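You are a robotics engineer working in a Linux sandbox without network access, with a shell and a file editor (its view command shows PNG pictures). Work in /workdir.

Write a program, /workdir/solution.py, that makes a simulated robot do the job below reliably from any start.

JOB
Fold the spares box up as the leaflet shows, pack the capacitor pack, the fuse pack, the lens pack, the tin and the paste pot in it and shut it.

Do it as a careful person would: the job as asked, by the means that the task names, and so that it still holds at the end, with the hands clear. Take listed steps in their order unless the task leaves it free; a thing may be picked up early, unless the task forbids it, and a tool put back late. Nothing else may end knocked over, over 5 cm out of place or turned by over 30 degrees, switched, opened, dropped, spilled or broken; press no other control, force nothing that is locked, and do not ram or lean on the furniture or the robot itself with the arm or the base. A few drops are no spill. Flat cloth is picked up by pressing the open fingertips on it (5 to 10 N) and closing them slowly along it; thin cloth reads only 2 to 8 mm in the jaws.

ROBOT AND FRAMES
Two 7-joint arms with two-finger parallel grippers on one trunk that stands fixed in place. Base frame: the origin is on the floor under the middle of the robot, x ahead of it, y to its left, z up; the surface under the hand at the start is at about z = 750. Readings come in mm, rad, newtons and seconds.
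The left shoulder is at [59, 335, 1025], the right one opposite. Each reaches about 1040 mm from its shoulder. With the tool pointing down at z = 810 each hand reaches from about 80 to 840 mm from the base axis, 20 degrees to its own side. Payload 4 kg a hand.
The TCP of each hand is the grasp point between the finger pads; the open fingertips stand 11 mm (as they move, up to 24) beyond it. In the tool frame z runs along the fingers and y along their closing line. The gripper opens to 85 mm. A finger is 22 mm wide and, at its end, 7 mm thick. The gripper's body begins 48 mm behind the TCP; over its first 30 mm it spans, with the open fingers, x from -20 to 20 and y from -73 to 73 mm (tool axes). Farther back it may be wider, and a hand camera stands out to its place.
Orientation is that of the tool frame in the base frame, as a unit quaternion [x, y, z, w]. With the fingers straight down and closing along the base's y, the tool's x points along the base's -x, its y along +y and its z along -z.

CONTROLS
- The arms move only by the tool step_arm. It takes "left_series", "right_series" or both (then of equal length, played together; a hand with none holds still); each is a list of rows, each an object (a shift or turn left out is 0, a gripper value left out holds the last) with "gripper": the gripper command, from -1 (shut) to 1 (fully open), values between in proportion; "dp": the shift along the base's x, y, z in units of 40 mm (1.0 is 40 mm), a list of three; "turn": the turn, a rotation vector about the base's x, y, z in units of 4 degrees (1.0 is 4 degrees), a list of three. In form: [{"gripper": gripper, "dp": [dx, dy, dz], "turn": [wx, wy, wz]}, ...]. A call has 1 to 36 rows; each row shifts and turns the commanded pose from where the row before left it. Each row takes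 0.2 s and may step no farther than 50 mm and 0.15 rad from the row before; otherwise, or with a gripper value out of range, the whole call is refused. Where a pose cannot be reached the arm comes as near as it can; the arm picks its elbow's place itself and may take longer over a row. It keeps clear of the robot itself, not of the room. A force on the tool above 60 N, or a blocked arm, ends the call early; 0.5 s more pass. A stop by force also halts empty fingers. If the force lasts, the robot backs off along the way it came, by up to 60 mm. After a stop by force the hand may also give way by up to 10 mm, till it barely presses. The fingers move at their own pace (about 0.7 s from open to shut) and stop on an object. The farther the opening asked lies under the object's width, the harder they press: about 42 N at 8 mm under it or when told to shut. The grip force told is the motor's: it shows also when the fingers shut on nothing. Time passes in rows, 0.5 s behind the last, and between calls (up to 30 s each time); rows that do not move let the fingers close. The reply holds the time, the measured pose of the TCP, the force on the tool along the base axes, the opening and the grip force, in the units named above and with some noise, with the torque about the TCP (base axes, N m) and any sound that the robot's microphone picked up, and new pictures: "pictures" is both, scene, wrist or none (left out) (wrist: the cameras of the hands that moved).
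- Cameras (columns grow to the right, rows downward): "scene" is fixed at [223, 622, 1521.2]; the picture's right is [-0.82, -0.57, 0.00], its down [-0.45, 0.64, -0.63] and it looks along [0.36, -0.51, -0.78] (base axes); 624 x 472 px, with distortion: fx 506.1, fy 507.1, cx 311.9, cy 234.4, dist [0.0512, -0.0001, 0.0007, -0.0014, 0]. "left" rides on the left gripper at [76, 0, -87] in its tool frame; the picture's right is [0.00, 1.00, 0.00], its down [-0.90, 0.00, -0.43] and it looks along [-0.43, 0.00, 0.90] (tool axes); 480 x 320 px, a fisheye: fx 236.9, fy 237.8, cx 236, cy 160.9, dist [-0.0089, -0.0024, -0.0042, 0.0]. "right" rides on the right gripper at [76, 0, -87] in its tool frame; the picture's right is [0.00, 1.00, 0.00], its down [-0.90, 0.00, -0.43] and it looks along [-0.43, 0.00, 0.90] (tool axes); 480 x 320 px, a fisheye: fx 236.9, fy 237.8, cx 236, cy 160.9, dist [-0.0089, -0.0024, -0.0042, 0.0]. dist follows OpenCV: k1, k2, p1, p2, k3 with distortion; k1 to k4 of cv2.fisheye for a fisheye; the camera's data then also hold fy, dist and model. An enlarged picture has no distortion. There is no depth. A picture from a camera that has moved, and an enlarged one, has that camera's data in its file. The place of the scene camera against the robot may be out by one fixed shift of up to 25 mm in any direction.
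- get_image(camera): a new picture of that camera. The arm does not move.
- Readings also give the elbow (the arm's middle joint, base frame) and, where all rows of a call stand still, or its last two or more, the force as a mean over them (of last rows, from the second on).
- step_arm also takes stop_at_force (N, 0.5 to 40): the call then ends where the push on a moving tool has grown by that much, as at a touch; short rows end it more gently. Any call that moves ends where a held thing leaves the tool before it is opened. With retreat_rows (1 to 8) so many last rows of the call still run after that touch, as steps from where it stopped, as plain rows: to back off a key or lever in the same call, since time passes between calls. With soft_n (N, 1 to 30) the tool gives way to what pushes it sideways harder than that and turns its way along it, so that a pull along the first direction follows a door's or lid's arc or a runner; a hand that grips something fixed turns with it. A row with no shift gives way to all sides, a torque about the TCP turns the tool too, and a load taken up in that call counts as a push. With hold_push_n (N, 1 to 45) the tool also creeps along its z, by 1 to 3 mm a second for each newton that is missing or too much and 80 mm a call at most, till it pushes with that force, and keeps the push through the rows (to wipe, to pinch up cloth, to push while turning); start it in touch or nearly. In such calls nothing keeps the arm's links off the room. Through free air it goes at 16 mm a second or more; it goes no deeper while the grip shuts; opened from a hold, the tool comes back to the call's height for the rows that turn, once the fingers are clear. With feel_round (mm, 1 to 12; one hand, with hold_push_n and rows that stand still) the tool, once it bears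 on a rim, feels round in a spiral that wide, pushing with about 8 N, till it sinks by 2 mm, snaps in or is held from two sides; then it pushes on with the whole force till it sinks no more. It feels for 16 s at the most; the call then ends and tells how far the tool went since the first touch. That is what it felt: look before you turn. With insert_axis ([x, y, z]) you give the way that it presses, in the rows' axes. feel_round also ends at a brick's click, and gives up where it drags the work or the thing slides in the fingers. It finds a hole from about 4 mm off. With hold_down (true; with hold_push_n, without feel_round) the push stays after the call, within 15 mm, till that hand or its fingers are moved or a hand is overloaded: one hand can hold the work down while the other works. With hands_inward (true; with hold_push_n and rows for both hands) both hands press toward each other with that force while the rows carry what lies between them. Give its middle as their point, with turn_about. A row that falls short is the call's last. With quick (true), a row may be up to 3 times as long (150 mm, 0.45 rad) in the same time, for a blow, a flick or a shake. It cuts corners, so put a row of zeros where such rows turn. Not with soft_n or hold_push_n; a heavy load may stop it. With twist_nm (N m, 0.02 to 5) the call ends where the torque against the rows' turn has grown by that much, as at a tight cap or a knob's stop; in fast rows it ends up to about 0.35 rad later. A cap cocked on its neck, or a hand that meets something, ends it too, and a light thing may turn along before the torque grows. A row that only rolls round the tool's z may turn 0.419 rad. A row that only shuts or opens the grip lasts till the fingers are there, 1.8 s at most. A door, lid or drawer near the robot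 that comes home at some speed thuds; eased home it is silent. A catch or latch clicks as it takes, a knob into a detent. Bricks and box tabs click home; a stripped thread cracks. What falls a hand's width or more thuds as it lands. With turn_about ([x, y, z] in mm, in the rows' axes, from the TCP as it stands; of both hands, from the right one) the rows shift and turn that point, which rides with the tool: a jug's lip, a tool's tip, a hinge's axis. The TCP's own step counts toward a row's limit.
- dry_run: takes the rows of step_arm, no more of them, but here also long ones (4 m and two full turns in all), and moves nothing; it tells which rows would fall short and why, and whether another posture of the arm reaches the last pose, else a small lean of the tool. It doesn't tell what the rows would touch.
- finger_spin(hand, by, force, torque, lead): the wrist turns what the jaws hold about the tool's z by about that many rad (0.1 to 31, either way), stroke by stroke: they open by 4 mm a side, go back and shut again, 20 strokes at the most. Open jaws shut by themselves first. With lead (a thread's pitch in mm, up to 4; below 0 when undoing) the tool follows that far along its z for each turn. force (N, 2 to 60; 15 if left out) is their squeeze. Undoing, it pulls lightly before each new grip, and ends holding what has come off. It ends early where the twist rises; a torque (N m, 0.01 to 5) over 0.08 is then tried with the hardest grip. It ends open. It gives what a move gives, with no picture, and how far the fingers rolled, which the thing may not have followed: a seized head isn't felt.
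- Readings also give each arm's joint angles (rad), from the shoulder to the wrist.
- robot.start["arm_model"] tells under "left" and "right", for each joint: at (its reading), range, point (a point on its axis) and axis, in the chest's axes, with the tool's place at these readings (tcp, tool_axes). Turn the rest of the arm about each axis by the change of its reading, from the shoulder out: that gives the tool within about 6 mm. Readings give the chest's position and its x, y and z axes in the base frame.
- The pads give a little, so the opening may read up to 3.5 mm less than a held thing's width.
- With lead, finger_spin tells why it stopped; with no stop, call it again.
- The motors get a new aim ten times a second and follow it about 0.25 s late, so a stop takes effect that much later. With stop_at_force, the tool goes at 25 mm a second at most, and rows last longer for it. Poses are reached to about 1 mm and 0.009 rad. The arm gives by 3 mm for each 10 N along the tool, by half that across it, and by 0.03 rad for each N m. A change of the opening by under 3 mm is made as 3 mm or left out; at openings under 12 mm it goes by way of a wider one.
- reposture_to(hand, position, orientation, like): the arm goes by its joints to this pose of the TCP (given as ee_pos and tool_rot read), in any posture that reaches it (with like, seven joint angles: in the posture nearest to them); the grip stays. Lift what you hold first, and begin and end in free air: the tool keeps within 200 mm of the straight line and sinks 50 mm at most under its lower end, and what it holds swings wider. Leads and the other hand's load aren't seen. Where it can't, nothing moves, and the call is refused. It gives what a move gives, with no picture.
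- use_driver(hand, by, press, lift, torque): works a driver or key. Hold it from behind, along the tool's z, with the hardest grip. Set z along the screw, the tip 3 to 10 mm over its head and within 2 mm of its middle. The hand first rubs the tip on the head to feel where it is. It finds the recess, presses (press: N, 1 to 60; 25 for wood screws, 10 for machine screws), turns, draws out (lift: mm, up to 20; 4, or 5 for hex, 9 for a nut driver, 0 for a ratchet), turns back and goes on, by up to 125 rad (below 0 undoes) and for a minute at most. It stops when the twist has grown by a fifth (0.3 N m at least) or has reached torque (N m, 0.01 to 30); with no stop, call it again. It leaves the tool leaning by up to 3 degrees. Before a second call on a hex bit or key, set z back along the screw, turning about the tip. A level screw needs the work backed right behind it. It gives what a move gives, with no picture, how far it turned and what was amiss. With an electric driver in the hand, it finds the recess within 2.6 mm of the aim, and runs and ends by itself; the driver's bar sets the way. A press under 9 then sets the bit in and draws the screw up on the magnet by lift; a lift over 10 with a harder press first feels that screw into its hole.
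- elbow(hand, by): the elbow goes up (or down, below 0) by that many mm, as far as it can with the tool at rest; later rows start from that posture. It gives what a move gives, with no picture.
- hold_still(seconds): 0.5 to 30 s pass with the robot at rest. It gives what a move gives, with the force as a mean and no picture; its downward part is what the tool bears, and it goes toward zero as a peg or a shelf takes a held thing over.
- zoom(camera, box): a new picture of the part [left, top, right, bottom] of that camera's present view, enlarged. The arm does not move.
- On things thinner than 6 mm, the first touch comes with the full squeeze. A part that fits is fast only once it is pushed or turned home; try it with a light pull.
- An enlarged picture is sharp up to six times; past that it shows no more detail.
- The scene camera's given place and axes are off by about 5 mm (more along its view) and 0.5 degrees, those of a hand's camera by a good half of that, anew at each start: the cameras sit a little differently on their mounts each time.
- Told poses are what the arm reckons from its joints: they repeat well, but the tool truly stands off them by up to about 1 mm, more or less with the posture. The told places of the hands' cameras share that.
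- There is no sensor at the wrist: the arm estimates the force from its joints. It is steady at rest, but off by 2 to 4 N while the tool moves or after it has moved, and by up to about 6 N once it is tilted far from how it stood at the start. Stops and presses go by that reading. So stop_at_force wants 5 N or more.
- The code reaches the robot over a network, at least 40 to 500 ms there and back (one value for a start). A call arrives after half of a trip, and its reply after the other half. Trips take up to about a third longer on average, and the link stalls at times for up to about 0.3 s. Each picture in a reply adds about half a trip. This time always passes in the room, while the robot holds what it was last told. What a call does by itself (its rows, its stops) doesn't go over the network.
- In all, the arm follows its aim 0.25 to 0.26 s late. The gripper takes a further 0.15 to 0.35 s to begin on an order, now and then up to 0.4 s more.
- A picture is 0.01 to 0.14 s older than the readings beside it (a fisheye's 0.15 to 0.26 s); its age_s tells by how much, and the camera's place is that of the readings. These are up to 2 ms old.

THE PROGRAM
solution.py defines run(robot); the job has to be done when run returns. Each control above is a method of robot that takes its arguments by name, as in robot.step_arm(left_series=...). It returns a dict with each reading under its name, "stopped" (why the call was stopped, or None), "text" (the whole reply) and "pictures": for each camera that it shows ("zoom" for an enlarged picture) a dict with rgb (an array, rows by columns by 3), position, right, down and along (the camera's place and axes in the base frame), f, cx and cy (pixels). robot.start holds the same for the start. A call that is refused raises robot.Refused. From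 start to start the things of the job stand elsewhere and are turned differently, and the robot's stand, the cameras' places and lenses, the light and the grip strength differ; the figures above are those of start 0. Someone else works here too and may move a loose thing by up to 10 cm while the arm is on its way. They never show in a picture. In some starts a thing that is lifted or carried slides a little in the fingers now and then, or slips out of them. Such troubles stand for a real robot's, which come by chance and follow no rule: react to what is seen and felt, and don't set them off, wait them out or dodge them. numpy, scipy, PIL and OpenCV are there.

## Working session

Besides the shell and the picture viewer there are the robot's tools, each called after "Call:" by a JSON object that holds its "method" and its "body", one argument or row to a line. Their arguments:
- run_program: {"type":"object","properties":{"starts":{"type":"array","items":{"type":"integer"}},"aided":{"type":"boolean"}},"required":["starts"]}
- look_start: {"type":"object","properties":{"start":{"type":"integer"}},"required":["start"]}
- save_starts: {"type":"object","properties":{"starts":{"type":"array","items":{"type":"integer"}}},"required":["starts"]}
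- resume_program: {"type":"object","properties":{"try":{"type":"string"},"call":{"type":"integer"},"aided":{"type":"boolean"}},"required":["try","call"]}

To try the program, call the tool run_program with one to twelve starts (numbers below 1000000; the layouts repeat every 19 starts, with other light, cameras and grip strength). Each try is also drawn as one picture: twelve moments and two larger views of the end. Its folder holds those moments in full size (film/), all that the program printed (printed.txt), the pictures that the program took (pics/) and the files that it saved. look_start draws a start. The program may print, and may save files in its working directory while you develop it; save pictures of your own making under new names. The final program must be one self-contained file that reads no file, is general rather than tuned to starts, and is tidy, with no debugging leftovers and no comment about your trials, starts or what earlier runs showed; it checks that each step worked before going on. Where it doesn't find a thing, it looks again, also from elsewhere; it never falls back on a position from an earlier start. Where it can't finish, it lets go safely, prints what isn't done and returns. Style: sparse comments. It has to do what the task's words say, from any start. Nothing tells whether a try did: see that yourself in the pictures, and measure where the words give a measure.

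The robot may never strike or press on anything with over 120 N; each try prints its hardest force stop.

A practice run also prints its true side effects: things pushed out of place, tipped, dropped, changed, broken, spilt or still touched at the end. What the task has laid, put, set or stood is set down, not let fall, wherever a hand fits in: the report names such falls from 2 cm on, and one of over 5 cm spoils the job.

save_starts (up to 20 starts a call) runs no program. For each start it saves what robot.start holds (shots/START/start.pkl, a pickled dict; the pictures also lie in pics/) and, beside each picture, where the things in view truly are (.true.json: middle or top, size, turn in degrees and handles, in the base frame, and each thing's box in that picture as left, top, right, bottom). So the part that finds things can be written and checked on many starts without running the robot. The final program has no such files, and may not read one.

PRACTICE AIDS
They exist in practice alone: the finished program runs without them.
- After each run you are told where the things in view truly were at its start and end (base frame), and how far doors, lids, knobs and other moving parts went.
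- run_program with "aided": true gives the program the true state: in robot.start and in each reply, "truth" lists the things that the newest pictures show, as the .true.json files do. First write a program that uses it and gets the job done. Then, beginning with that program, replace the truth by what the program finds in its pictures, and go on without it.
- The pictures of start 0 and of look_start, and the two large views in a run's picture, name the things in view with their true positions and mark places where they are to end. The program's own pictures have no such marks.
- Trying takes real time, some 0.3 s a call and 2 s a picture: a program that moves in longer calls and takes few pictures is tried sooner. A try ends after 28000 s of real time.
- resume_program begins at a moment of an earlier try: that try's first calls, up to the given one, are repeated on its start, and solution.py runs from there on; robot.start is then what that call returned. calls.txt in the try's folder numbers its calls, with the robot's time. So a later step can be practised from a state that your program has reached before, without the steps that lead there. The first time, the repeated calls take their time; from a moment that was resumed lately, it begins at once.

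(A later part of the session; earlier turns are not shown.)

```bash
cd /workdir; cat src/things.py; cat src/job.py
```

```text
# ---------------------------------------------------------------- the things to pack

# name: width, length and height; its place in the box; the hue and least strength of its colour, in the plane of tints
THINGS = {
    'capacitor pack': ((34, 52, 26), (-32, 31), (-127, 0.24)),
    'fuse pack': ((26, 42, 20), (-53, -27), (80, 0.22)),
    'lens pack': ((28, 40, 22), (0, -27), (150, 0.15)),
    'tin': ((34, 34, 20), (34, 31), None),
    'paste pot': ((30, 30, 24), (52, -27), (5, 0.3)),
}
CARD_HUE = 60
UNDER_THINGS = 3.5
STEP = 1.5
PATCH = STEP * (np.arange(-25, 26)[:, None] + 1j * np.arange(-25, 26))


class Place(Frame):
    """Where a thing lies, with x along it, and its width, length and height as it lies there."""

    def __init__(self, x, y, yaw, size):
        super().__init__(x, y, yaw)
        self.size = size


def is_round(size):
    return size[0] == size[1]


def outside(size, offsets):
    """How far points lie outside a thing; they are complex numbers in its own frame."""
    width, length, _ = size
    if is_round(size):
        return np.abs(offsets) - width / 2
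    return np.maximum(np.abs(offsets.real) - length / 2, np.abs(offsets.imag) - width / 2)


def mean_over(image, weights):
    return fftconvolve(image, weights / np.abs(weights).sum(), 'same').real


def colour_scores(size, tint, hue, strength, plain):
    """By bearing, how well each place shows a coloured top: the frame that the label leaves of it or, for less, a plain one."""
    hues = np.angle(tint, deg=True)
    colour = ramp(np.abs(wrap(hues - hue)), 38, 22) * ramp(np.abs(tint), strength, strength + 0.25)
    if plain:
        colour *= 0.7 * ramp(np.abs(hues - CARD_HUE), 7, 14)
    scores = {}
    for yaw in range(0, 180, 12 if is_round(size) else 6):
        own = PATCH * np.exp(-1j * np.radians(yaw))
        beyond = outside(size, own)
        label = np.maximum(np.abs(own.real) - 0.4 * size[1], np.abs(own.imag) - 0.27 * size[0])
        top, around = ramp(beyond, 0.5, -1), ramp(beyond, 1, 2.5) * ramp(beyond, 7, 5)
        parts = ((1, top), (-0.7, around)) if plain else ((1, top * ramp(label, 0.5, 2.5)), (-0.8, ramp(label, 0, -1)), (-0.4, around))
        scores[yaw] = fftconvolve(colour, sum(weight * part / part.sum() for weight, part in parts), 'same')
    return scores


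def ring_scores(size, tint, light):
    """How well the edges round each place form a ring of the thing's size about something colourless."""
    level = np.log(light + 10)
    slope = np.gradient(level, axis=0) + 1j * np.gradient(level, axis=1)
    ring = np.exp(-(outside(size, PATCH) / 1.5) ** 2 - 2j * np.angle(PATCH))
    colourless = ramp(mean_over(np.abs(tint), np.abs(outside(size, PATCH) + 5) < 2), 0.3, 0.16)
    return {0: colourless * (1.5 * mean_over(slope ** 2 / (np.abs(slope) ** 2 + 0.025 ** 2), ring) - 0.45)}


def spot(view, name, tipped=False):
    """How well the thing is seen, from 0 to 1, and its place; tipped over, it shows a face with no label."""
    size, _, colour = THINGS[name]
    size = size[::-1] if tipped else size
    span = np.arange(-300, 300, STEP)
    top = TABLE + UNDER_THINGS + size[2]
    grid = np.stack(np.meshgrid(view.position[0] + span, view.position[1] + span, top, indexing='ij'), axis=-1)[:, :, 0]
    pixels = view.project(grid)
    tint = sample(view.red, pixels) + 1j * sample(view.yellow, pixels)
    scores = colour_scores(size, tint, *colour, tipped) if colour else ring_scores(size, tint, sample(view.light, pixels))
    seen = mean_over(sample(view.clear, pixels), outside(size, PATCH) < 2) > 0.85
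    yaw = max(scores, key=lambda yaw: (scores[yaw] * seen).max())
    best = np.unravel_index((scores[yaw] * seen).argmax(), seen.shape)
    return scores[yaw][best] * seen[best], Place(*grid[best][:2], yaw, size)


# ---------------------------------------------------------------- the job

FLAT = {'front wall': 0, 'wall top': 0, 'inner wall': 0}
PRIED = {'front wall': 32, 'wall top': 0, 'inner wall': 0}
CURLED = {'front wall': 52, 'wall top': 57, 'inner wall': 32}
LOCKED = {'front wall': 90, 'wall top': 80, 'inner wall': 100}
SHUT = {'back wall': 88, 'lid': 92, 'flap': 86}
HOLD_FROM_BACK = on_edge((-20, 27, THICK), 95, 95, 28)
HOLD_IN_MIDDLE = on_edge((15, -20, THICK), 95, 95, 28)
HOLD_FROM_FRONT = on_edge((0, 35, THICK), 0, -90, 15)
HOLD_WALL_TOP = pose((0, -64.5, 48.5), 0, (0, -12))
VIEW, WATCH = pose((20, -120, 120)), pose((0, 260, 190))
ATTEMPTS = 4


class Folding(Bench):
    def angle(self, name):
        return self.angles.get(name, 0)

    def raised_sides(self):
        return [side for side in (-1, 1) if self.angle(('side', side)) > 70]

    def plan_side(self):
        """The side, hand and poses with the widest margins of reach, of room and between the hands."""
        options = []
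        for side, hand, camera, y in itertools.product({-1, 1} - set(self.raised_sides()), HANDS, (0, 180), (-20, 20)):
            flap = Flap((side * BASE_X, y), 90 - 90 * side, WALL, camera)
            way = [self.frame.place(s) for s in (flap.at(WALL + 6, 0), flap.pushing(151, 15), flap.at(10, 100))]
            own = min(2 * self.room.free[cells_of(way[0])] + 30, *(self.comfort(hand, s) for s in way))
            for away in range(-180, 180, 20):
                hold = on_edge((-30 * side, -1.25 * y, THICK), away, away, 25)
                held = self.frame.place(hold)
                margins = [own, self.comfort(OTHER[hand], held), *(2 * clearance({hand: s, OTHER[hand]: held}) for s in way)]
                options.append((min(margins) + 0.1 * np.mean(margins), side, hand, flap, hold))
        return max(options, key=lambda option: option[0])[1:]

    def raise_side(self, count):
        if len(self.raised_sides()) >= count:
            return
        side, hand, flap, hold = self.plan_side()
        self.hold(OTHER[hand], hold, flap.at(WALL + 6, 0))
        ears = ('front ear', side), ('back ear', side)
        self.doubts = [[{('side', side): a, ears[0]: 0, ears[1]: 0} for a in range(0, 95, 10)], *[sweep(ear, -63, 14) for ear in ears]]
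        self.break_crease(hand, flap)
        # Card springs back by two fifths, so the side is folded well over and kept there for a while.
        over, aim = 151, 154
        self.go(hand, *[flap.pushing(a, 6) for a in np.linspace(12, 130, 13)], flap.pushing(140, 9), flap.pushing(aim, 15), speed=9)
        for _ in range(2):
            u, z = flap.finger(self.tip(hand))
            short = over - 2.6 - bearing((u, z - THICK / 2))
            if abs(short) > 1:
                aim += np.clip(1.4 * short, -8, 8)
                self.go(hand, flap.pushing(aim, 15))
        self.arms.wait(6)
        self.ease_off(hand, flap, over)
        self.angles.update({('side', side): 94, ears[0]: -40, ears[1]: -40})
        self.locate(hand)
        if side not in self.raised_sides():
            raise Trouble('the side did not stay up')

    def slide_to_site(self, slack=15):
        """Takes the box by a side and slides it to where both hands can work on it."""
        site = best_site(self.room)
        for _ in range(3):
            if distance_between(self.frame, site) < slack:
                return
            self.release()
            way = [self.frame, *slide_way(self.room, self.frame, site)]
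            options = []
            for side, hand, camera in itertools.product(self.raised_sides(), HANDS, (-90, 90)):
                grip = pose((side * BASE_X, 0, 20), camera)
                poses = [unwind(hand, frame.place(grip)) for frame in way]
                margins = np.minimum.accumulate([self.comfort(hand, b) if abs(b[3] - a[3]) < 90 else -1
                                                 for a, b in zip(poses[:1] + poses, poses)])
                options.append((int(np.sum(margins > 0)), margins[-1], hand, grip))
            count, _, hand, grip = max(options, key=lambda option: option[:2])
            if count < 2:
                raise Trouble('the box cannot be slid')
            self.park(OTHER[hand])
            self.approach({hand: moved(grip, opening=30)})
            self.go(hand, moved(grip, opening=30), speed=15)
            if not 0.8 < self.arms.grip(hand, 0) < 8:
                raise Trouble('the side is not in the jaws')
            self.arms.go(hand, *[frame.place(moved(grip, 1.5 * UP)) for frame in [self.frame, *way[1:count]]], speed=15, spin=4)
            self.frame = way[count - 1]
            self.go(hand, grip)
            self.arms.grip(hand, 30)
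            self.go(hand, moved(grip, 100 * UP, 30), moved(grip, 100 * UP), speed=25)
            self.locate(hand)

    def fold_ear(self, side, end):
        name = ('front ear' if end < 0 else 'back ear', side)
        hand = RIGHT if end < 0 else LEFT
        if self.angle(name) > 65:
            return
        start = self.angle(name) - 12
        ready = ear_pose(side, end, start, 7, gap=6)
        if end < 0:
            self.hold(LEFT, HOLD_FROM_BACK, ready)
        else:
            self.hold(RIGHT, HOLD_WALL_TOP, ready, 25)
        self.doubts = [sweep(name, -56, 112)]
        self.go(hand, ready, speed=25)
        # Sliding up and toward the crease, the finger tips the side outward, which lifts the ear's tip over the slot.
        self.go(hand, *[ear_pose(side, end, a, np.interp(a, (55, 105, 145), (7, 18, 9)), np.interp(a, (0, 50, 94, 135), (36, 43, 30, 36)))
                        for a in np.linspace(start, 155, 18)], speed=12)
        back = [ear_pose(side, end, a, np.interp(a, (85, 130), (14, 9))) for a in np.linspace(155, 65, 6)]
        self.go(hand, *back, at_height(back[-1], 75), pose((side * 120 - 45, end * 96, 100)), speed=25)
        self.angles.update({name: 83, ('side', side): 86 if end < 0 else 90})
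        self.locate(hand)
        if self.angle(name) < 65:
            raise Trouble('the ear did not stay in')

    def lift_front(self):
        if self.angle('front wall') > 14:
            return
        self.hold(LEFT, HOLD_IN_MIDDLE, pose((-113, -154, 0)), 40)
        self.doubts = [sweep('front wall', 0, 56)]
        swung = self.pry(RIGHT, (-96.2, -154), 80, 17)
        self.go(RIGHT, moved(swung(80), (-25, 0, 0)), pose((-115, -130, 100)), pose((-20, -195, 110)), speed=35)
        self.angles.update(PRIED)
        self.locate(RIGHT)
        if self.angle('front wall') < 14:
            raise Trouble('the front wall did not come up')

    def curl_front(self):
        """Squares the sides, stands the front wall against them and breaks its two upper creases over the ears."""
        if self.angle('wall top') > 30:
            return
        self.lift_front()
        self.hold(LEFT, HOLD_FROM_BACK, pose((-124, -45, 32)))
        self.doubts = [[FLAT, PRIED, CURLED]]
        for side in (-1, 1):
            self.travel({RIGHT: pose((side * 124, -45, 32))})
            self.go(RIGHT, pose((side * 110.5, -45, 32)), speed=4)
            self.go(RIGHT, pose((side * 120, -45, 32)))
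            self.angles['side', side] = 91

        def behind(a, below=10):
            return across(-BASE_Y - 6 - 93.5 * cos(a) - THICK / 2 * sin(a), THICK / 2 + 93.5 * sin(a) - below)

        start = np.clip(self.angle('front wall') - 14, 6, 25)
        self.travel({RIGHT: moved(behind(start), (0, -12, 0))})
        self.go(RIGHT, *map(behind, np.linspace(start, 56, 6)), behind(64, 12), behind(72, 15), behind(80, 18), across(-80, 76), speed=10)
        curl = (-68, 76), (-58, 73), (-49, 62), (-46, 47), (-48, 36), (-50, 29), (-54, 24), (-54, 19), (-55, 14)
        self.go(RIGHT, *[across(*point) for point in curl], speed=6)
        self.arms.wait(2)
        self.go(RIGHT, across(-44, 30), across(-40, 70), across(-50, 100), speed=15)
        self.go(RIGHT, VIEW)
        self.angles.update({**CURLED, ('front ear', -1): 88, ('front ear', 1): 88})
        self.locate(RIGHT)
        if self.angle('wall top') < 30:
            raise Trouble('the front wall did not curl over')

    def roll_front(self):
        """One finger stands the front wall up while the other rolls the inner wall down; a pinch takes the tabs to their slots."""
        self.hold(LEFT, HOLD_FROM_BACK, VIEW)
        self.doubts = [[LOCKED, CURLED]]
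        # Leaning toward its own shoulder, the hand keeps the elbow from swinging out.
        fingers = partial(jaws, askew=bearing(self.frame.local(SHOULDER[RIGHT]) + [0, BASE_Y, 0]) + 90)
        self.go(RIGHT, fingers((-135, 75), (-72, 105)), fingers((-135, 62), (-78, 112)), fingers((-114, 30), (-58, 85)))
        self.go(RIGHT, fingers((-69, 32), (-28, 72)), speed=10)
        self.go(RIGHT, fingers((-69, 24), (-34, 56)), speed=5, spin=5)
        self.go(RIGHT, fingers((-69, 19), (-35, 44)), fingers((-69, 18), (-38, 33)), fingers((-70, 24), (-43, 24)), speed=3, spin=5)
        self.go(RIGHT, across(-57, 21, 36), speed=6)
        # The higher the pinch, the sooner the tabs jam on the floor.
        for z in (6, 4.5, 3.5):
            self.go(RIGHT, across(-57, z, 36), speed=6)
            self.go(RIGHT, across(-60, z, 26), across(-64, z, 16), speed=1.5)
            self.go(RIGHT, *[across(-68, z)] * 6)
            pinched = self.arms.opening(RIGHT)
            if pinched < 11:
                break
            self.arms.grip(RIGHT, 36)
        self.arms.grip(RIGHT, pinched + 20)
        self.go(RIGHT, across(-68, 100, pinched + 20), VIEW)
        self.angles.update(LOCKED if pinched < 14 else CURLED)
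        self.locate(RIGHT)
        if self.angle('front wall') < 80:
            raise Trouble('the tabs are not in their slots')

    def lock_front(self):
        """Rolls the front wall over and presses on its inner rim till both tabs have clicked home."""
        if not self.arms.clicks:
            self.roll_front()
        self.hold(RIGHT, HOLD_WALL_TOP, pose((-140, 110, 0)), 25)
        self.doubts = [[LOCKED, CURLED]]
        for x in (-56, 56, 0):
            if self.arms.clicks < 2:
                self.release()
                self.press(RIGHT, moved(HOLD_WALL_TOP, (x, 2, 0)), 38)
        if not self.arms.clicks:
            raise Trouble('the tabs did not click home')
        self.doubts = []

    def lift_back(self):
        if self.angle('back wall') > 20:
            return
        self.hold(RIGHT, HOLD_FROM_FRONT, pose((-108, 258, 0)))
        self.doubts = [sweep('back wall', 0, 56)]
        swung = self.pry(LEFT, (-91.5, 258), 93, 13)
        self.go(LEFT, *map(swung, np.linspace(85, 42, 6)), speed=25)
        self.go(LEFT, moved(swung(42), (-25, 0, 0)), moved(swung(42), (-25, 0, 60)))
        self.angles.update({'back wall': 38, 'lid': 6, ('back ear', -1): 87, ('back ear', 1): 87})
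        self.locate(LEFT)
        if self.angle('back wall') < 20:
            raise Trouble('the back wall did not come up')

    @staticmethod
    def inside_lid(angle):
        return on_edge((0, BASE_Y + 80 * cos(angle) - THICK / 2 * sin(angle), 80 * sin(angle) + THICK / 2 * (1 + cos(angle))), -20, -90, 27)

    def pin_lid(self):
        """Presses the lid flat on the table, which tips the box back."""
        self.release()
        rest = self.angle('back wall') + self.angle('lid')
        self.approach({RIGHT: self.inside_lid(rest + 15), LEFT: pose((-170, 215, 150))}, 100)
        self.go(RIGHT, self.inside_lid(rest + 15))
        self.go(RIGHT, *map(self.inside_lid, np.linspace(rest + 10, 7, 7)), speed=10)
        self.press(RIGHT, self.inside_lid(0), 35)
        self.angles.update({'base': rest - 8, 'back wall': rest - 8, 'lid': 0})
        self.doubts = [[{'base': a, 'back wall': a} for a in range(0, 50, 5)]]
        self.locate(LEFT)

    def note_lid_free(self):
        if self.angles.pop('base', None) is not None:
            self.angles.update({'back wall': 26, 'lid': 7})
            self.doubts = [sweep('back wall', 0, 56), *[doubt for doubt in self.doubts if 'base' not in doubt[0]]]

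    def unpin_lid(self):
        self.travel({LEFT: WATCH})
        self.go(RIGHT, *map(self.inside_lid, np.linspace(0, 60, 9)), speed=8)
        self.holder = None
        self.go(RIGHT, pose((20, 20, 150)))
        self.note_lid_free()

    def fold_tuck(self, name):
        """Folds a wing or, last of all, the flap of the lid."""
        _, crease, out, _ = PANELS[name]
        flap = Flap(crease, out, TUCK - 0.5, out % 180)
        over, seconds, rest = (105, 0, 50) if name == 'flap' else (160, 5, 92)
        if self.angle(name) > 0.6 * rest:
            return
        if 'base' not in self.angles:
            self.pin_lid()
        self.approach({LEFT: flap.at(TUCK + 6, 0)})
        self.doubts = [sweep(name, 0, 7) + sweep(name, 49 if name == 'flap' else 14, 119)]
        self.break_crease(LEFT, flap)
        self.go(LEFT, *[flap.pushing(a, 4) for a in np.linspace(12, over, over // 9)], speed=9)
        if seconds:
            self.arms.wait(seconds)
        self.ease_off(LEFT, flap, over)
        self.angles[name] = rest
        if name == 'flap':
            self.unpin_lid()
        self.locate(*([LEFT] if self.holder else HANDS))
        if self.angle(name) < 0.6 * rest:
            raise Trouble('it did not stay folded')

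    def is_shut(self):
        return self.angle('back wall') + self.angle('lid') > 174

    def shut_lid(self):
        """The left hand swings the lid over and holds it half shut; the right steadies the box, then steers the flap in."""
        if self.is_shut():
            return
        end = carry(placements(WORLD, self.angles)['lid'], np.array([0, LID_END, 0]))
        start = np.clip(bearing((end[1] - BASE_Y, end[2] - TABLE)) - 11, 7, 80)
        guard = from_front(-67.8, 51, 30)
        self.approach({RIGHT: guard, LEFT: moved(under_lid(start), (0, 50, 40))}, 110)
        self.doubts = [[{'back wall': min(a, 88) - 7 * (a < 95), 'lid': max(a - 88, 7)} for a in range(12, 181, 7)]]
        self.go(RIGHT, moved(guard, (0, -5, 9)))
        self.holder = RIGHT
        self.go(RIGHT, moved(guard, (0, 3, -5.5)), speed=4)
        self.go(LEFT, moved(under_lid(start), (0, 30, 20)), under_lid(start))
        self.go(LEFT, *map(under_lid, np.linspace(start + 5, 89, 10)), speed=20)
        self.go(LEFT, on_lid(85, 110), on_lid(77, 95), on_lid(68, 80), on_lid(60, 65), on_lid(52, 55), speed=12)
        self.go(LEFT, on_lid(45, 48, -1), on_lid(37, 40, -1.5), on_lid(30, 32, -2), on_lid(28, 17, -3), speed=6)
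        self.shift(LEFT, -6 * UP, speed=4)
        self.holder = LEFT
        self.go(RIGHT, moved(guard, (0, -6, 8)), from_front(-100, 70, 30), from_front(-100, 115), moved(on_flap(28, 48), 8 * UP))
        fold = (28, 48), (26, 48), (26, 50, 2), (26, 60, 3), (26, 75, 3), (25, 90, 3), (25, 104, 3)
        lower = (20, 104, 3), (17, 104, 3), (14, 104, 3), (10, 100, 3)
        self.go(RIGHT, *[on_flap(*stage) for stage in fold + lower], speed=4)
        self.shift(RIGHT, (0, -12, 1), speed=6)
        self.go(RIGHT, from_front(-70, 85), from_front(-42, 82), speed=20)
        self.go(RIGHT, from_front(-43, 60), from_front(-44, 47), speed=4, stop_at_force=20)
        self.arms.wait(3)
        self.go(LEFT, on_lid(28, 17, 8), pose((0, 150, 140), 90))
        self.holder = None
        self.go(RIGHT, from_front(-44, 65), pose((0, -60, 140), 90))
        self.angles.update(SHUT)
        self.locate(*HANDS)
        if not self.is_shut():
            raise Trouble('the lid did not stay shut')


# ---------------------------------------------------------------- packing

LOOKOUTS = [pose((500, y, TABLE + 170), camera) for y, camera in ((-330, 90), (-150, 90), (30, 90), (-20, -60), (-180, -70), (-330, -90))]
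LOW_CARRY, HIGH_CARRY = 40, 60  # heights of a carried thing's underside: over the other things, and over the box's wall


class Job(Folding):
    def __init__(self, robot):
        super().__init__(robot)
        self.places, self.set_in = {}, set()

    def notice(self, views):
        for name, (_, _, colour) in THINGS.items():
            ways = (False, True) if colour and name not in self.places else (False,)
            score, place = max((spot(view, name, tipped) for view in views for tipped in ways), key=lambda found: found[0])
            if score > 0.45:
                self.places[name] = place

    def seek(self, name):
        for index in range(0, len(LOOKOUTS), 2):
            if name not in self.places:
                views = []
                for lookout in LOOKOUTS[index:index + 2]:
                    self.arms.travel({RIGHT: lookout}, 150)
                    views += self.look(RIGHT)
                self.notice(views)
        if name not in self.places:
            raise Trouble(f'the {name} is not to be seen')

    def is_packed(self, name):
        if name not in self.set_in or name not in self.places:
            return False
        return np.abs(self.frame.local(self.places[name].origin)[:2] - THINGS[name][1]).max() < 16

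    def plan_grip(self, name):
        """The grip with most room for the fingers and the arm: its pose, its lean toward the camera and the size that it spans."""
        place, options = self.places[name], []
        width, length, _ = place.size
        for turn, lean in itertools.product(range(0, 360, 15 if is_round(place.size) else 90), (0, -12, 12, -24, 24)):
            camera, span = place.yaw + turn, length if turn % 180 else width
            grip = pose(place.world(14 * UP), camera, lean * heading(camera), span + 22)
            spots = [(x, side * (span / 2 + y), 0) for x in (-FINGER, 0, FINGER) for y in (10, 22) for side in (-1, 1)]
            fingers = Frame(*grip[:2], camera).world(spots)
            walls = np.abs((np.abs(self.frame.local(fingers)[:, :2]) - (BASE_X, 68)).max(axis=1)) - 6
            room = np.min([walls, *[outside(at.size, at.local(fingers) @ [1, 1j, 0]) for other, at in self.places.items() if other != name]])
            margins = min(room, 10) + min(room, 0) + min(ease(RIGHT, grip), 20) + 0.2 * min(self.comfort(RIGHT, grip), 20)
            bother = 12 * (span > width) + 0.4 * abs(lean) + 0.02 * abs(wrap(camera - self.arms.goal[RIGHT][3]))
            options.append((margins - bother, grip, lean, span))
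        return max(options, key=lambda option: option[0])[1:]

    def still_there(self, name, grip, slack):
        """Looks whether the thing lies within the slack of the grip, across the jaws and between them."""
        del self.places[name]
        self.notice(self.look(RIGHT))
        self.arms.true_up(RIGHT)
        return name in self.places and np.all(np.abs(Frame(*grip[:2], grip[3]).local(self.places[name].origin)[:2]) < slack)

    def reach_for(self, name):
        """Brings the open hand down to just over the thing, following it if it is moved; returns the grip, or None if it is packed."""
        for _ in range(5):
            self.seek(name)
            grip = self.plan_grip(name)[0]
            self.arms.travel({RIGHT: moved(at_height(grip, TABLE + HOVER), -20 * heading(grip[3]))}, 100)
            if self.still_there(name, grip, (20, 20)):
                if self.is_packed(name):
                    return None
                plan = self.plan_grip(name)
                self.arms.travel({RIGHT: moved(plan[0], 30 * UP)}, HOVER)
                if self.still_there(name, plan[0], (17, 7)):
                    return plan
        raise Trouble(f'the {name} is not where it was seen')

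    def holds(self, span):
        return self.arms.goal[RIGHT][6] == 0 and self.arms.opening(RIGHT) > span - 10

    def set_down(self, way, target, span):
        self.arms.go(RIGHT, *way, moved(target, 28 * UP), speed=22)
        if self.holds(span):
            self.arms.go(RIGHT, moved(target, -6 * UP), speed=4, stop_at_force=8)
        if not self.holds(span):
            raise Trouble('it slipped out')
        if self.arms.measured(RIGHT)[2] > target[2] + 15:
            raise Trouble('something lies in the way')
        self.arms.grip(RIGHT, max(span, self.arms.opening(RIGHT)) + 10)
        self.arms.go(RIGHT, at_height(self.arms.goal[RIGHT], TABLE + 95), speed=25)

    def carry_in(self, name, lean, span):
        x, y = THINGS[name][1]
        taken = self.arms.goal[RIGHT]
        hang = taken[2] - TABLE - UNDER_THINGS

        def held(y, underside):
            return self.frame.place(pose((np.clip(x, span / 2 - 67, 67 - span / 2), y, underside + hang), 90, (0, lean)))

        low = LOW_CARRY if self.frame.local(taken[:3])[1] < -120 else HIGH_CARRY
        self.arms.go(RIGHT, at_height(taken, TABLE + low + hang), held(-125, low), speed=25)
        self.locate(*HANDS)
        if not self.holds(span):
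            raise Trouble('it slipped out')
        self.set_down([held(-125, low), held(-115, HIGH_CARRY), *[held(y, HIGH_CARRY)] * 2], held(y, THICK), span)

    def pack(self, name):
        if self.is_packed(name):
            return
        self.travel({LEFT: WATCH}, 150)
        plan = self.reach_for(name)
        if plan is None:
            return
        grip, lean, span = plan
        del self.places[name]
        self.set_in.discard(name)
        if self.arms.go(RIGHT, grip, speed=5, stop_at_force=10):
            raise Trouble(f'a finger came down on something beside the {name}')
        self.arms.grip(RIGHT, 0)
        if not self.holds(span):
            raise Trouble(f'the {name} is not in the jaws')
        taken = self.arms.goal[RIGHT]
        try:
            self.carry_in(name, lean, span)
        except Trouble:
            if self.holds(span):
                self.arms.travel({RIGHT: at_height(taken, TABLE + HOVER)}, HOVER)
                self.set_down([], taken, span)
            raise
        self.set_in.add(name)
        self.shift(RIGHT, (0, -25, 0))
        self.notice(self.look(RIGHT))
        if not self.is_packed(name):
            raise Trouble(f'the {name} is not in its place')

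    def check_packing(self):
        self.travel({LEFT: WATCH, RIGHT: pose((0, -35, 120), 90, opening=85)}, 120)
        self.locate(*HANDS)
        self.places.clear()
        self.notice(self.look(RIGHT))
        for name in THINGS:
            self.pack(name)

    def steps(self):
        """Each step does nothing if it is done already, and raises Trouble if it did not work."""
        yield 'finding the box', self.find_box
        yield 'raising the sides', partial(self.raise_side, 1)
        yield 'raising the sides', self.slide_to_site
        yield 'raising the sides', partial(self.raise_side, 2)
        for side in (1, -1):
            yield 'folding the front ears in', partial(self.fold_ear, side, -1)
        yield 'raising the front wall', self.lift_front
        yield 'rolling the front wall over', self.curl_front
        yield 'putting the tabs in their slots', self.lock_front
        for side in (-1, 1):
            yield 'folding the back ears in', partial(self.fold_ear, side, 1)
        yield 'raising the back wall', self.lift_back
        for name in (('wing', -1), ('wing', 1), 'flap'):
            yield 'folding the wings and the flap', partial(self.fold_tuck, name)
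        for name in THINGS:
            yield f'packing the {name}', partial(self.pack, name)
        yield 'checking the packing', self.check_packing
        yield 'shutting the lid', self.shut_lid

    def recover(self):
        self.let_go()
        self.note_lid_free()
        self.find_box()
        if self.raised_sides() and self.angle('lid') < 45:
            self.slide_to_site(45)

    def persist(self, step):
        for attempt in range(ATTEMPTS):
            try:
                if attempt:
                    self.recover()
                return step()
            except Trouble:
                if attempt == ATTEMPTS - 1:
                    raise


def run(robot):
    job = Job(robot)
    steps = list(job.steps())
    for index, (_, step) in enumerate(steps):
        try:
            job.persist(step)
        except Trouble as trouble:
            print(f'Stopped: {trouble}. Not done:', ', '.join(dict.fromkeys(name for name, _ in steps[index:])))
            break
    job.let_go()
```

```bash
cd /workdir; cat src/fold.py src/plan.py; cat src/dev.py
```

```text
# ---------------------------------------------------------------- working on the box, with poses in its frame

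SURVEY = {LEFT: pose((500, 260, TABLE + 280), -10), RIGHT: pose((500, -40, TABLE + 280), 34)}
HOVER = 75


class Bench:
    """The two hands, and what is known of the box and the table."""

    def __init__(self, robot):
        self.arms = Arms(robot)
        self.cameras = {h: Camera(h) for h in HANDS}
        self.frame, self.angles, self.doubts = WORLD, {}, []
        self.room = self.holder = self.held_at = None

    def go(self, hand, *way, **options):
        return self.arms.go(hand, *map(self.frame.place, way), **options)

    def travel(self, targets, height=HOVER):
        self.arms.travel({h: self.frame.place(s) for h, s in targets.items()}, height)

    def tip(self, hand):
        return self.frame.local(self.arms.measured(hand)[:3])

    def force(self, hand):
        return self.arms.force(hand) @ self.frame.axes

    def shift(self, hand, step, **options):
        return self.arms.go(hand, moved(self.arms.goal[hand], self.frame.axes @ step), **options)

    def park(self, *hands):
        self.arms.travel({h: PARKED[h] for h in hands}, 150)

    def comfort(self, hand, s):
        """The margin, in mm, that a pose in the room has to the arm's limits and to the leaflet leaning behind the mat."""
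        centres, radii = balls(hand, s)
        return min(ease(hand, s), np.min(self.room.far + 50 + 0.25 * (centres[:, 2] - TABLE) - centres[:, 0] - radii))

    def look(self, *hands):
        return [View(*self.arms.look(h), self.cameras[h]) for h in hands]

    def survey(self, ahead=0):
        """Pictures all round from high above the table."""
        self.arms.limber()
        turns = {h: 1 if self.arms.goal[h][3] > SURVEY[h][3] else -1 for h in HANDS}
        shots = {h: [] for h in HANDS}
        for camera in (120, 0, -120):
            self.arms.travel({h: SURVEY[h] + [ahead, 0, 0, turns[h] * camera, 0, 0, 0] for h in HANDS}, 150)
            for h in HANDS:
                shots[h].append(self.arms.look(h))
        for h, camera in self.cameras.items():
            if camera.gain is None:
                camera.balance([picture for picture, _ in shots[h]])
                camera.find_heel([picture for picture, _ in shots[h]])
        return [View(*shot, self.cameras[h]) for h in HANDS for shot in shots[h]]

    def find_box(self):
        for ahead in (0, -90, 70):
            views = self.survey(ahead)
            yaws = self.frame.yaw + np.arange(-60, 61, 4) if self.room and not ahead else range(-180, 180, 4)
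            cameras = [] if self.room else list(self.cameras.values())
            frame, angles, share = interpret(views, search(views, self.angles, yaws), self.angles, self.doubts, cameras=cameras)
            if share > 0.65:
                self.frame, self.angles, self.doubts = frame, angles, []
                self.room = self.room or Room(views, frame, angles)
                return
        raise Trouble('the box is not to be seen')

    def locate(self, *hands):
        """Looks at the box from where the hands are, and settles the doubts about its creases."""
        views = self.look(*hands)
        for hand in set(hands) - {self.holder}:
            self.arms.true_up(hand)
        best = interpret(views, self.frame, self.angles, self.doubts, drift=3 if self.holder else 8)
        if best[2] < 0.7:
            wide = interpret(views, self.frame, self.angles, self.doubts, reaches=(28, 18, 10, 6, 3), drift=15)
            best = wide if wide[2] > best[2] + 0.15 else best
        if best[2] < 0.45:
            raise Trouble('the box is not where it was')
        self.frame, self.angles, self.doubts = *best[:2], []

    def approach(self, targets, height=HOVER):
        """Brings the hands over those poses and makes sure that the box is still under them."""
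        before = self.frame
        self.travel({h: at_height(s, max(s[2], height)) for h, s in targets.items()}, height)
        self.locate(*targets)
        if distance_between(self.frame, before) > 30:
            raise Trouble('the box has been moved')

    def press(self, hand, target, newtons):
        """Presses straight down at the target and stays there."""
        self.go(hand, moved(target, 10 * UP))
        free = self.arms.force(hand)
        self.holder, self.held_at = hand, target
        self.go(hand, moved(target, 3 * UP), moved(target, -2 * UP), moved(target, -0.3 * newtons * UP), speed=6)
        for _ in range(3):
            excess = self.arms.force(hand) - free - newtons * UP
            if np.abs(excess).max() < 4:
                break
            self.arms.go(hand, moved(self.arms.goal[hand], excess * [0.5, 0.5, 0.42]), speed=5)

    def hold(self, hand, target, work, newtons=35):
        """One hand holds the box down, with the other over its work."""
        if self.holder == hand and self.held_at is target:
            self.approach({OTHER[hand]: work})
        else:
            self.release()
            self.approach({hand: target, OTHER[hand]: work})
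            self.press(hand, target, newtons)

    def release(self):
        if self.holder:
            self.shift(self.holder, 30 * UP, speed=15)
            self.holder = None

    def let_go(self):
        """Sets down what is carried, frees what is pinched and takes the hands away, the one that holds the box last."""
        self.arms.wait(0.5)
        for hand in sorted(HANDS, key=lambda h: h == self.holder):
            with suppress(Trouble):
                if self.arms.goal[hand][6] < 1.8 < self.arms.opening(hand):
                    if self.arms.opening(hand) > 22:
                        self.arms.go(hand, at_height(self.arms.goal[hand], TABLE + 6), speed=5, stop_at_force=8)
                    self.arms.grip(hand, min(self.arms.opening(hand) + 20, 85))
                self.arms.go(hand, at_height(self.arms.goal[hand], max(self.arms.goal[hand][2], TABLE + 130)), speed=20)
        self.holder = None
        with suppress(Trouble):
            self.park(*HANDS)

    def lean_on_edge(self, hand, point, out, camera, newtons):
        """Sets the shut fingers on the table beside an edge of the flat card and leans them on it.

        Returns their pose at the edge, and how far beyond it they are sent to press with that force."""
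        def beside(gap, z):
            return pose(np.array([*point, z]) + heading(out) * (FINGER + gap), camera)

        self.go(hand, beside(6, 12))
        free = self.force(hand)
        self.go(hand, beside(6, 4), beside(6, -2.5), speed=5)
        low = max(self.tip(hand)[2], -1.5) - 2.5
        if low > -0.8:
            raise Trouble('a finger came down on something')
        edge, depth = 0, 10
        self.go(hand, beside(4, low + 1))
        for _ in range(2):
            sent = edge - depth
            self.go(hand, beside(sent, low), speed=3.5)
            edge = (self.tip(hand)[:2] - point) @ heading(out)[:2] - FINGER
            depth = newtons * np.clip((edge - sent) / max(1, (self.force(hand) - free) @ heading(out)), 0.48, 0.95)
        return beside(edge, low), depth

    def break_crease(self, hand, flap):
        """Presses on a flat panel's edge and draws it up by friction, after which the edge stays a little raised."""
        start, depth = self.lean_on_edge(hand, flap.at(flap.length - FINGER, 0)[:2], bearing(flap.out), flap.camera, 19)
        free = flap.finger(start)[0] - flap.length
        way = [flap.at(free + (flap.length - depth) * cos(a) - THICK * sin(a), start[2] + (flap.length - 3) * sin(a))
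               for a in np.linspace(0, 38, 11)]
        self.go(hand, *way, speed=4)
        z = way[-1][2]
        self.go(hand, flap.at(flap.length + 4, z), flap.at(flap.length + 7, z - 6), flap.at(flap.length + 6, 2), speed=12)

    def ease_off(self, hand, flap, angle):
        back = [flap.pushing(a, 0) for a in np.linspace(angle, 0.47 * angle, 5)]
        self.go(hand, *back, moved(back[-1], 5 * flap.out + 25 * UP), moved(back[-1], 5 * flap.out + 65 * UP), speed=20)

    def pry(self, hand, point, top, newtons):
        """Presses on the side edge of a long flat panel and swings it up by friction; returns the fingers' pose at an angle."""
        start, depth = self.lean_on_edge(hand, point, 180, 0, newtons)
        end = np.sign(point[1])
        radius = abs(point[1]) - BASE_Y - THICK

        def swung(a):
            return moved(start, (depth, end * radius * (cos(a) - 1), radius * sin(a)))

        self.go(hand, *map(swung, range(0, 31, 5)), speed=0.05 * radius)
        self.go(hand, *map(swung, np.linspace(38, top, 7)), speed=0.12 * radius)
        return swung


class Flap:
    """A flat panel, worked with the narrow side of the shut fingers; u runs outward from its crease."""

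    def __init__(self, crease, out, length, camera):
        self.crease, self.out, self.length, self.camera = np.array([*crease, 0.0]), heading(out), length, camera

    def at(self, u, z):
        return pose(self.crease + self.out * (u + FINGER) + z * UP, self.camera)

    def finger(self, tip):
        return (tip[:3] - self.crease) @ self.out - FINGER, tip[2]

    def pushing(self, angle, newtons):
        """Where the fingers are sent to hold the panel at that angle."""
        radius = self.length if angle <= 90 else self.length - 12
        u = radius * cos(angle) + THICK / 2 * sin(angle)
        z = THICK / 2 * (1 - cos(angle)) + radius * sin(angle)
        if angle <= 90:
            z = np.clip(z - 9, 0.5, self.length - 12)
        return self.at(u - GIVE * newtons * (1 if angle < 90 else sin(angle)), z + 0.3 * newtons * min(0, cos(angle)))


def ear_pose(side, end, angle, z, radius=36, gap=0.0):
    """The shut fingers against the outer face of an ear; side is its sign in x, end its sign in y."""
    along = np.array([-side * sin(angle), end * cos(angle), 0])
    normal = np.array([side * cos(angle), end * sin(angle), 0])
    return pose(np.array([side * 105, end * 68, z]) + radius * along + (THICK / 2 + np.abs(normal) @ [FINGER, 7, 0] + gap) * normal)


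def across(y, z, opening=0.0):
    return pose((0, y, z), opening=opening)


def jaws(front, back, askew):
    """The open hand with its fingertips at these places (y, z), rolled about its closing line so that it leans askew of the front."""
    gap = np.subtract(back, front)
    lean = bearing(gap)
    roll = np.clip(0.8 * sin(lean) * askew, -22, 22)
    middle = front + gap / 2 + FINGER * abs(sin(roll)) * heading(lean + 90)[:2]
    return pose_of((0, *middle), Rotation.from_euler('yx', [roll, lean], degrees=True) * DOWN, np.linalg.norm(gap))


def under_lid(angle):
    """The left hand behind the end of the lid, which stands at that angle together with the back wall."""
    radius, slant = LID_END - BASE_Y - 1, min(22, 90 - angle)
    y = BASE_Y + radius * cos(angle) + THICK / 2 * sin(angle) - 18 * sin(slant)
    z = radius * sin(angle) + THICK / 2 * (1 - cos(angle)) - 18 * cos(slant)
    return on_edge((0, y, z), 90, 90, 22, upper=True)


def on_lid(slope, along, gap=0.0):
    """The left hand on the lid, which stands at that slope over the box."""
    out = THICK / 2 + gap
    point = (0, BASE_Y - along * cos(slope) + out * sin(slope), WALL + THICK / 2 + along * sin(slope) + out * cos(slope))
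    return on_edge(point, 90, 90, 28, upper=True)


def from_front(y, z, lean=8):
    return on_edge((0, y, z), 90, -90, lean, upper=True)


def on_flap(slope, angle, push=0.0):
    """The right hand on the flap, folded by that angle from the lid; it pushes toward the lid's hinge."""
    droop = angle - slope
    y = 1 - 133 * cos(slope) - 19 * cos(droop) - THICK / 2 * sin(droop)
    z = 133 * sin(slope) - 19 * sin(droop) + THICK / 2 * cos(droop)
    scale = 1 - push / np.hypot(y, z)
    return from_front(BASE_Y + scale * y, WALL + THICK / 2 + scale * z)


# ---------------------------------------------------------------- where to work

RIM = np.vstack([points[::2] for name, (points, _) in OUTLINES.items() if name != 'base']) * [1, 1, 0]
MIDDLE = np.array([0.0, 60.0, 0.0])
FINGER_SPOTS = np.array([(-172, 0, 0), (172, 0, 0), (-160, 214, 0), (160, 214, 0), (0, 315, 0), (0, -180, 0), (-125, -154, 0)], float)
WRIST_SPOTS = {LEFT: [(-150, 214), (150, 214), (0, 370), (-140, 100), (140, 100), (-165, 0)],
               RIGHT: [(-140, -100), (140, -100), (0, -190), (60, 30), (-60, 30)]}


def distance_between(a, b):
    return np.abs(a.world(RIM) - b.world(RIM)).max()


def site_merit(room, origins, yaw):
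    """The margin, in mm, of reach and of free table that the folding has at each origin.

    The front wall should about face the right shoulder, or that elbow swings out when its hand leans."""
    def place(spots):
        return origins[..., None, :2] + np.asarray(spots)[:, :2] @ turn_z(yaw).as_matrix()[:2, :2].T

    free = np.minimum(2 * room.free[cells_of(place(FINGER_SPOTS))].min(axis=-1) + 15, 1.5 * room.gap[cells_of(place(RIM))].min(axis=-1))
    reach = np.inf
    for hand in HANDS:
        spots = place(WRIST_SPOTS[hand])
        span = np.linalg.norm(spots - SHOULDER[hand][:2], axis=-1)
        reach = np.minimum(reach, np.min([680 - span, span - 255, np.linalg.norm(spots, axis=-1) - 280], axis=(0, -1)))
    far_side = np.max([680 - np.linalg.norm(place([(165, 0)])[..., 0, :] - SHOULDER[h][:2], axis=-1) for h in HANDS], axis=0)
    askew = wrap(bearing((SHOULDER[RIGHT][:2] - place([(0, -BASE_Y)])[:, 0]).T) + 90 - yaw)
    return np.min([reach, far_side, free], axis=0) - 2 * np.maximum(0, np.abs(askew) - 33)


def best_site(room):
    origins = np.stack(np.meshgrid(np.arange(380, 640, 5.0), np.arange(-40, 340, 5.0)), axis=-1).reshape(-1, 2)
    merits = {yaw: site_merit(room, origins, yaw) for yaw in range(-40, 1, 5)}
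    yaw = max(merits, key=lambda yaw: merits[yaw].max())
    return Frame(*origins[merits[yaw].argmax()], yaw)


def slide_way(room, start, end):
    """Frames that take the blank from start to end, turning it where it has most room."""
    def about(middle, yaw):
        return Frame(*(middle - turn_z(yaw).apply(MIDDLE))[:2], yaw)

    a, b, turn = start.world(MIDDLE), end.world(MIDDLE), wrap(end.yaw - start.yaw)
    best = (np.inf, None)
    for dx, dy, (early, late) in itertools.product(range(-90, 91, 15), range(-90, 121, 15), ((0, 0), (0.2, 0), (0, 0.2), (0.2, 0.2))):
        via = (a + b) / 2 + [dx, dy, 0]
        stations = [(a, 0), (via, early * turn), (via, (1 - late) * turn), (b, turn)]
        way = [about(p + t * (q - p), start.yaw + u + t * (v - u))
               for (p, u), (q, v), count in zip(stations, stations[1:], (4, 12, 4)) for t in np.arange(1, count + 1) / count]
        squeeze = sum(np.sum(np.maximum(0, 18 - room.gap[cells_of(f.world(RIM))]) ** 2) for f in way) / 30
        cost = squeeze + 0.2 * (np.linalg.norm(via - a) + np.linalg.norm(b - via))
        if cost < best[0]:
            best = (cost, way)
    return best[1]


# ======== DEV ========
import pickle, time as _time, traceback
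np.set_printoptions(precision=1,suppress=True,linewidth=250)
TRUTH={}; FRESH=set(); DUMP=[]; STATE={}
LOG=open('log.txt','w'); OUT=open('out.txt','w')
def say(*a):
    t=' '.join(str(x) for x in a); OUT.write(t+'\n'); OUT.flush(); LOG.write('## '+t+'\n'); LOG.flush()
def _name(n):
    n=n.replace('spares box ','').replace('lid wing','wing').replace('lid flap','flap'); w=n.split(' ',1)
    return (w[1],-1 if w[0]=='left' else 1) if w[0] in('left','right') else n
def _sh(n): return ''.join(x[0] for x in n.split()) if isinstance(n,str) else ''.join(x[0] for x in n[0].split())+'-+'[n[1]>0]
def _note(r):
    if r.get('pictures'):
        for t in r.get('truth') or []: TRUTH[_name(t['name'])]=t; FRESH.add(_name(t['name']))
_take=Arms.take
def _take2(self,r):
    _take(self,r); _note(r); STATE['calls']=STATE.get('calls',0)+1
    extra=[l for l in r['text'].split('\n') if not re.match(r'(time|left_|right_|chest|stops so|(left|right) joints allow)',l) and 'changed by as much' not in l and 'picture' not in l.lower() and l not in('taken','') and not l.endswith('can: row 1')]
    if extra: say('  note c%d t%.0f:'%(STATE['calls'],self.reading['time']),extra)
    J=STATE.get('job'); F=J.frame if J else WORLD
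    LOG.write('c%d t%.1f '%(STATE['calls'],self.reading['time'])+' | '.join('%s w%.1f F%s j%s'%(F.local(self.measured(h)[:3]),self.opening(h),self.force(h)@F.axes,np.round(np.degrees(self.reading[h+'_joint angles'])).astype(int)) for h in HANDS)+'\n'); LOG.flush()
    return r
Arms.take=_take2
def true_frame():
    a,b=[],[]
    for n in FRESH:
        if n=='spares box': a.append((0,0)); b.append(TRUTH[n]['centre'][:2])
        elif n in PANELS and PANELS[n][0]=='base': a.append(PANELS[n][1]); b.append(TRUTH[n]['pivot'][:2])
    if 'spares box' not in FRESH: return None
    t=TRUTH['spares box']; a,b=np.array(a,float),np.array(b,float); A,B=a-a.mean(0),b-b.mean(0); yaw=t['yaw']
    if t['tilt']>3:
        c=np.array(t['centre'][:2])-turn_z(yaw).apply([0,71.5*(1-cos(t['tilt']))+0,0])[:2]
        return Frame(*c,yaw)
    if len(a)>2: yaw+=np.clip(wrap(np.degrees(np.arctan2((A[:,0]*B[:,1]-A[:,1]*B[:,0]).sum(),(A*B).sum()))-yaw),-.5,.5)
    return Frame(*(b.mean(0)-turn_z(yaw).apply([*a.mean(0),0])[:2]),yaw)
def true_angles():
    d={n:TRUTH[n]['now'] for n in TRUTH if 'now' in TRUTH[n]}
    if 'spares box' in TRUTH and TRUTH['spares box']['tilt']>3: d['base']=TRUTH['spares box']['tilt']
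    return d
_fit=fit
def fit(*a,**k):
    r=_fit(*a,**k); STATE.setdefault('shares',[]).append(r[2]); return r
_alook=Arms.look
def _alook2(self,hand):
    p,poses=_alook(self,hand)
    STATE.setdefault('shots',[]).append((hand,STATE['calls'],{k:v for k,v in p.items() if k!='rgb'},poses)); return p,poses
Arms.look=_alook2
def _wrap_look(name):
    old=getattr(Bench,name)
    def new(self,*a,**k):
        FRESH.clear(); STATE['shares']=[]; STATE['shots']=[]; prior=(self.frame,dict(self.angles)); t0=_time.process_time(); doubts=list(self.doubts)
        try: return old(self,*a,**k)
        finally:
            T=true_frame(); ta=true_angles()
            err='err %s %.1f'%(T.local(self.frame.origin)[:2],wrap(self.frame.yaw-T.yaw)) if T else ''
            mv='mv %s %.1f'%(prior[0].local(self.frame.origin)[:2],wrap(self.frame.yaw-prior[0].yaw))
            an=' '.join('%s %.0f%s'%(_sh(n),self.angles.get(n,0),'/%.0f'%ta[n] if n in ta and (n in FRESH or n=='base') else '') for n in PANELS if abs(self.angles.get(n,0)-STATE.get('shown',{}).get(n,0))>4 or (n in FRESH and n in ta and abs(ta[n]-self.angles.get(n,0))>5))
            STATE['shown']=dict(self.angles)
            say('   #%d c%d %s q%s %s %s %s (%.1fs)'%(len(DUMP),STATE.get('calls',0),''.join(s[0][0] for s in STATE['shots'])[:3],','.join('%.2f'%q for q in STATE['shares']),mv,err,an,_time.process_time()-t0))
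            fr=lambda F:F and (*F.origin[:2],F.yaw)
            DUMP.append(dict(step=STATE.get('step'),shots=STATE['shots'],prior=(fr(prior[0]),prior[1]),post=(fr(self.frame),dict(self.angles)),true=(fr(T),ta),holder=self.holder,doubts=doubts,
                truth={n:TRUTH[n] for n in FRESH},cams={h:dict(vars(c)) for h,c in self.cameras.items()}))
            pickle.dump(DUMP,open('looks.pkl','wb'))
            if self.room and not STATE.get('room'): STATE['room']=1; pickle.dump(vars(self.room),open('room.pkl','wb'))
    setattr(Bench,name,new)
for _n in ('locate','find_box'): _wrap_look(_n)
_move=Arms.move
def _move2(self,ways,*a,**k):
    n=max(len(w) for w in ways.values()); prev=dict(self.goal); worst=(1e9,); reach=(1e9,)
    for i in range(n):
        nxt={h:(unwind(h,ways[h][min(i,len(ways[h])-1)]) if h in ways else prev[h]) for h in HANDS}
        far=max(np.abs(nxt[h]-prev[h])[:6].max() for h in HANDS)
        for t in np.linspace(0,1,int(far/25)+2)[1:] if far>8 or i==n-1 else ():
            ps={h:prev[h]+t*(nxt[h]-prev[h]) for h in HANDS}
            worst=min(worst,(clearance(ps),i)); reach=min(reach,*[(ease(h,ps[h]),h,i) for h in ways])
        if far>8: prev=nxt
    if worst[0]<STATE.get('cl',3): say('  CLEAR %.0f at %d of %d'%(*worst,n),traceback.extract_stack()[-4].name,traceback.extract_stack()[-4].lineno)
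    if reach[0]<STATE.get('cl',3): say('  EASE %.0f %s at %d of %d'%(*reach,n),traceback.extract_stack()[-4].name,traceback.extract_stack()[-4].lineno)
    return _move(self,ways,*a,**k)
Arms.move=_move2
_notice=Job.notice; ITEMS=[]; SPOTS={}; _spot=spot
def spot(v,n,tip=False):
    r=_spot(v,n,tip)
    if r[0]>SPOTS.get((n,tip),(-9,))[0]: SPOTS[n,tip]=r
    return r
def _notice2(self,views):
    SPOTS.clear(); _notice(self,views); out=[]; res=dict(SPOTS)
    for (n,tip),(q,f) in res.items():
        if tip and q<0.35: continue
        t=TRUTH.get(n) if n in FRESH else None
        if q>0.3 or t: out.append('%s %.2f %s'%(n[:3]+'~'*tip,q,('%.0f,%.0f'%tuple(f.origin[:2]-t['centre'][:2]) if t else 'at%.0f,%.0f'%tuple(self.frame.local(f.origin)[:2])) if q>0.3 else ''))
    say('   i%d c%d'%(len(ITEMS),STATE.get('calls',0)),' | '.join(out))
    ITEMS.append(dict(shots=STATE['shots'][-len(views):],truth={n:TRUTH[n] for n in FRESH},cams={h:dict(vars(c)) for h,c in self.cameras.items()})); pickle.dump(ITEMS,open('items.pkl','wb')); FRESH.clear()
Job.notice=_notice2
_elbow=Arms.raise_elbow
def _elbow2(self,hand):
    d=lambda:np.linalg.norm(posture(hand,self.goal[hand])[1]-self.reading[hand+'_elbow']); a=d(); _elbow(self,hand)
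    if a>55: LOG.write('## elbow %s %.0f->%.0f off %.1f\n'%(hand,a,d(),np.linalg.norm(tcp_of(self.goal[hand])-self.reading[hand+'_ee_pos'])))
    if a>55 and d()>45: say('  ELBOW c%d %s %.0f->%.0f'%(STATE.get('calls',0),hand,a,d()))
Arms.raise_elbow=_elbow2
_persist=Job.persist; SAVED={}
def _persist2(self,step):
    STATE['job']=self; index=STATE['index']=STATE.get('index',-1)+1
    if index<STATE.get('from',0): return
    if 'restore' in STATE:
        d=STATE.pop('restore'); self.arms.goal=d.pop('goal'); self.frame=Frame(*d.pop('frame')); self.places={n:Place(*f[:3],f[3] if len(f)>3 else THINGS[n][0]) for n,f in d.pop('places').items()}
        for h,c in d.pop('cams').items(): vars(self.cameras[h]).update(c)
        self.room=Room.__new__(Room); vars(self.room).update(d.pop('room')); STATE['calls']=d.pop('calls'); vars(self).update(d)
        for H in (HOLD_FROM_BACK,HOLD_IN_MIDDLE,HOLD_FROM_FRONT,HOLD_WALL_TOP):
            if self.held_at is not None and np.allclose(H,self.held_at): self.held_at=H
    fr=lambda F:(*F.origin[:2],F.yaw)
    SAVED[index]=dict(goal=dict(self.arms.goal),frame=fr(self.frame),places={n:(*fr(f),f.size) for n,f in self.places.items()},cams={h:dict(vars(c)) for h,c in self.cameras.items()},calls=STATE.get('calls',0),angles=dict(self.angles),holder=self.holder,held_at=self.held_at,set_in=set(self.set_in))
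    pickle.dump(SAVED,open('saved.pkl','wb'))
    nm=step.func.__name__+str(list(step.args)) if isinstance(step,partial) else step.__name__; STATE['step']=nm
    def logged():
        say('%s s%d c%d t%.0f at %s %.0f'%(nm,index,STATE.get('calls',0),self.arms.reading['time'],self.frame.origin[:2].round(),self.frame.yaw))
        try: step()
        except Trouble as e:
            say('  TROUBLE c%d:'%STATE.get('calls',0),str(e)[:100]); raise
    return _persist(self,logged)
Job.persist=_persist2
_recover=Job.recover
def _recover2(self):
    try: _recover(self)
    except Trouble as e:
        say('  TROUBLE in recover c%d:'%STATE.get('calls',0),str(e)[:100]); raise
Job.recover=_recover2
```

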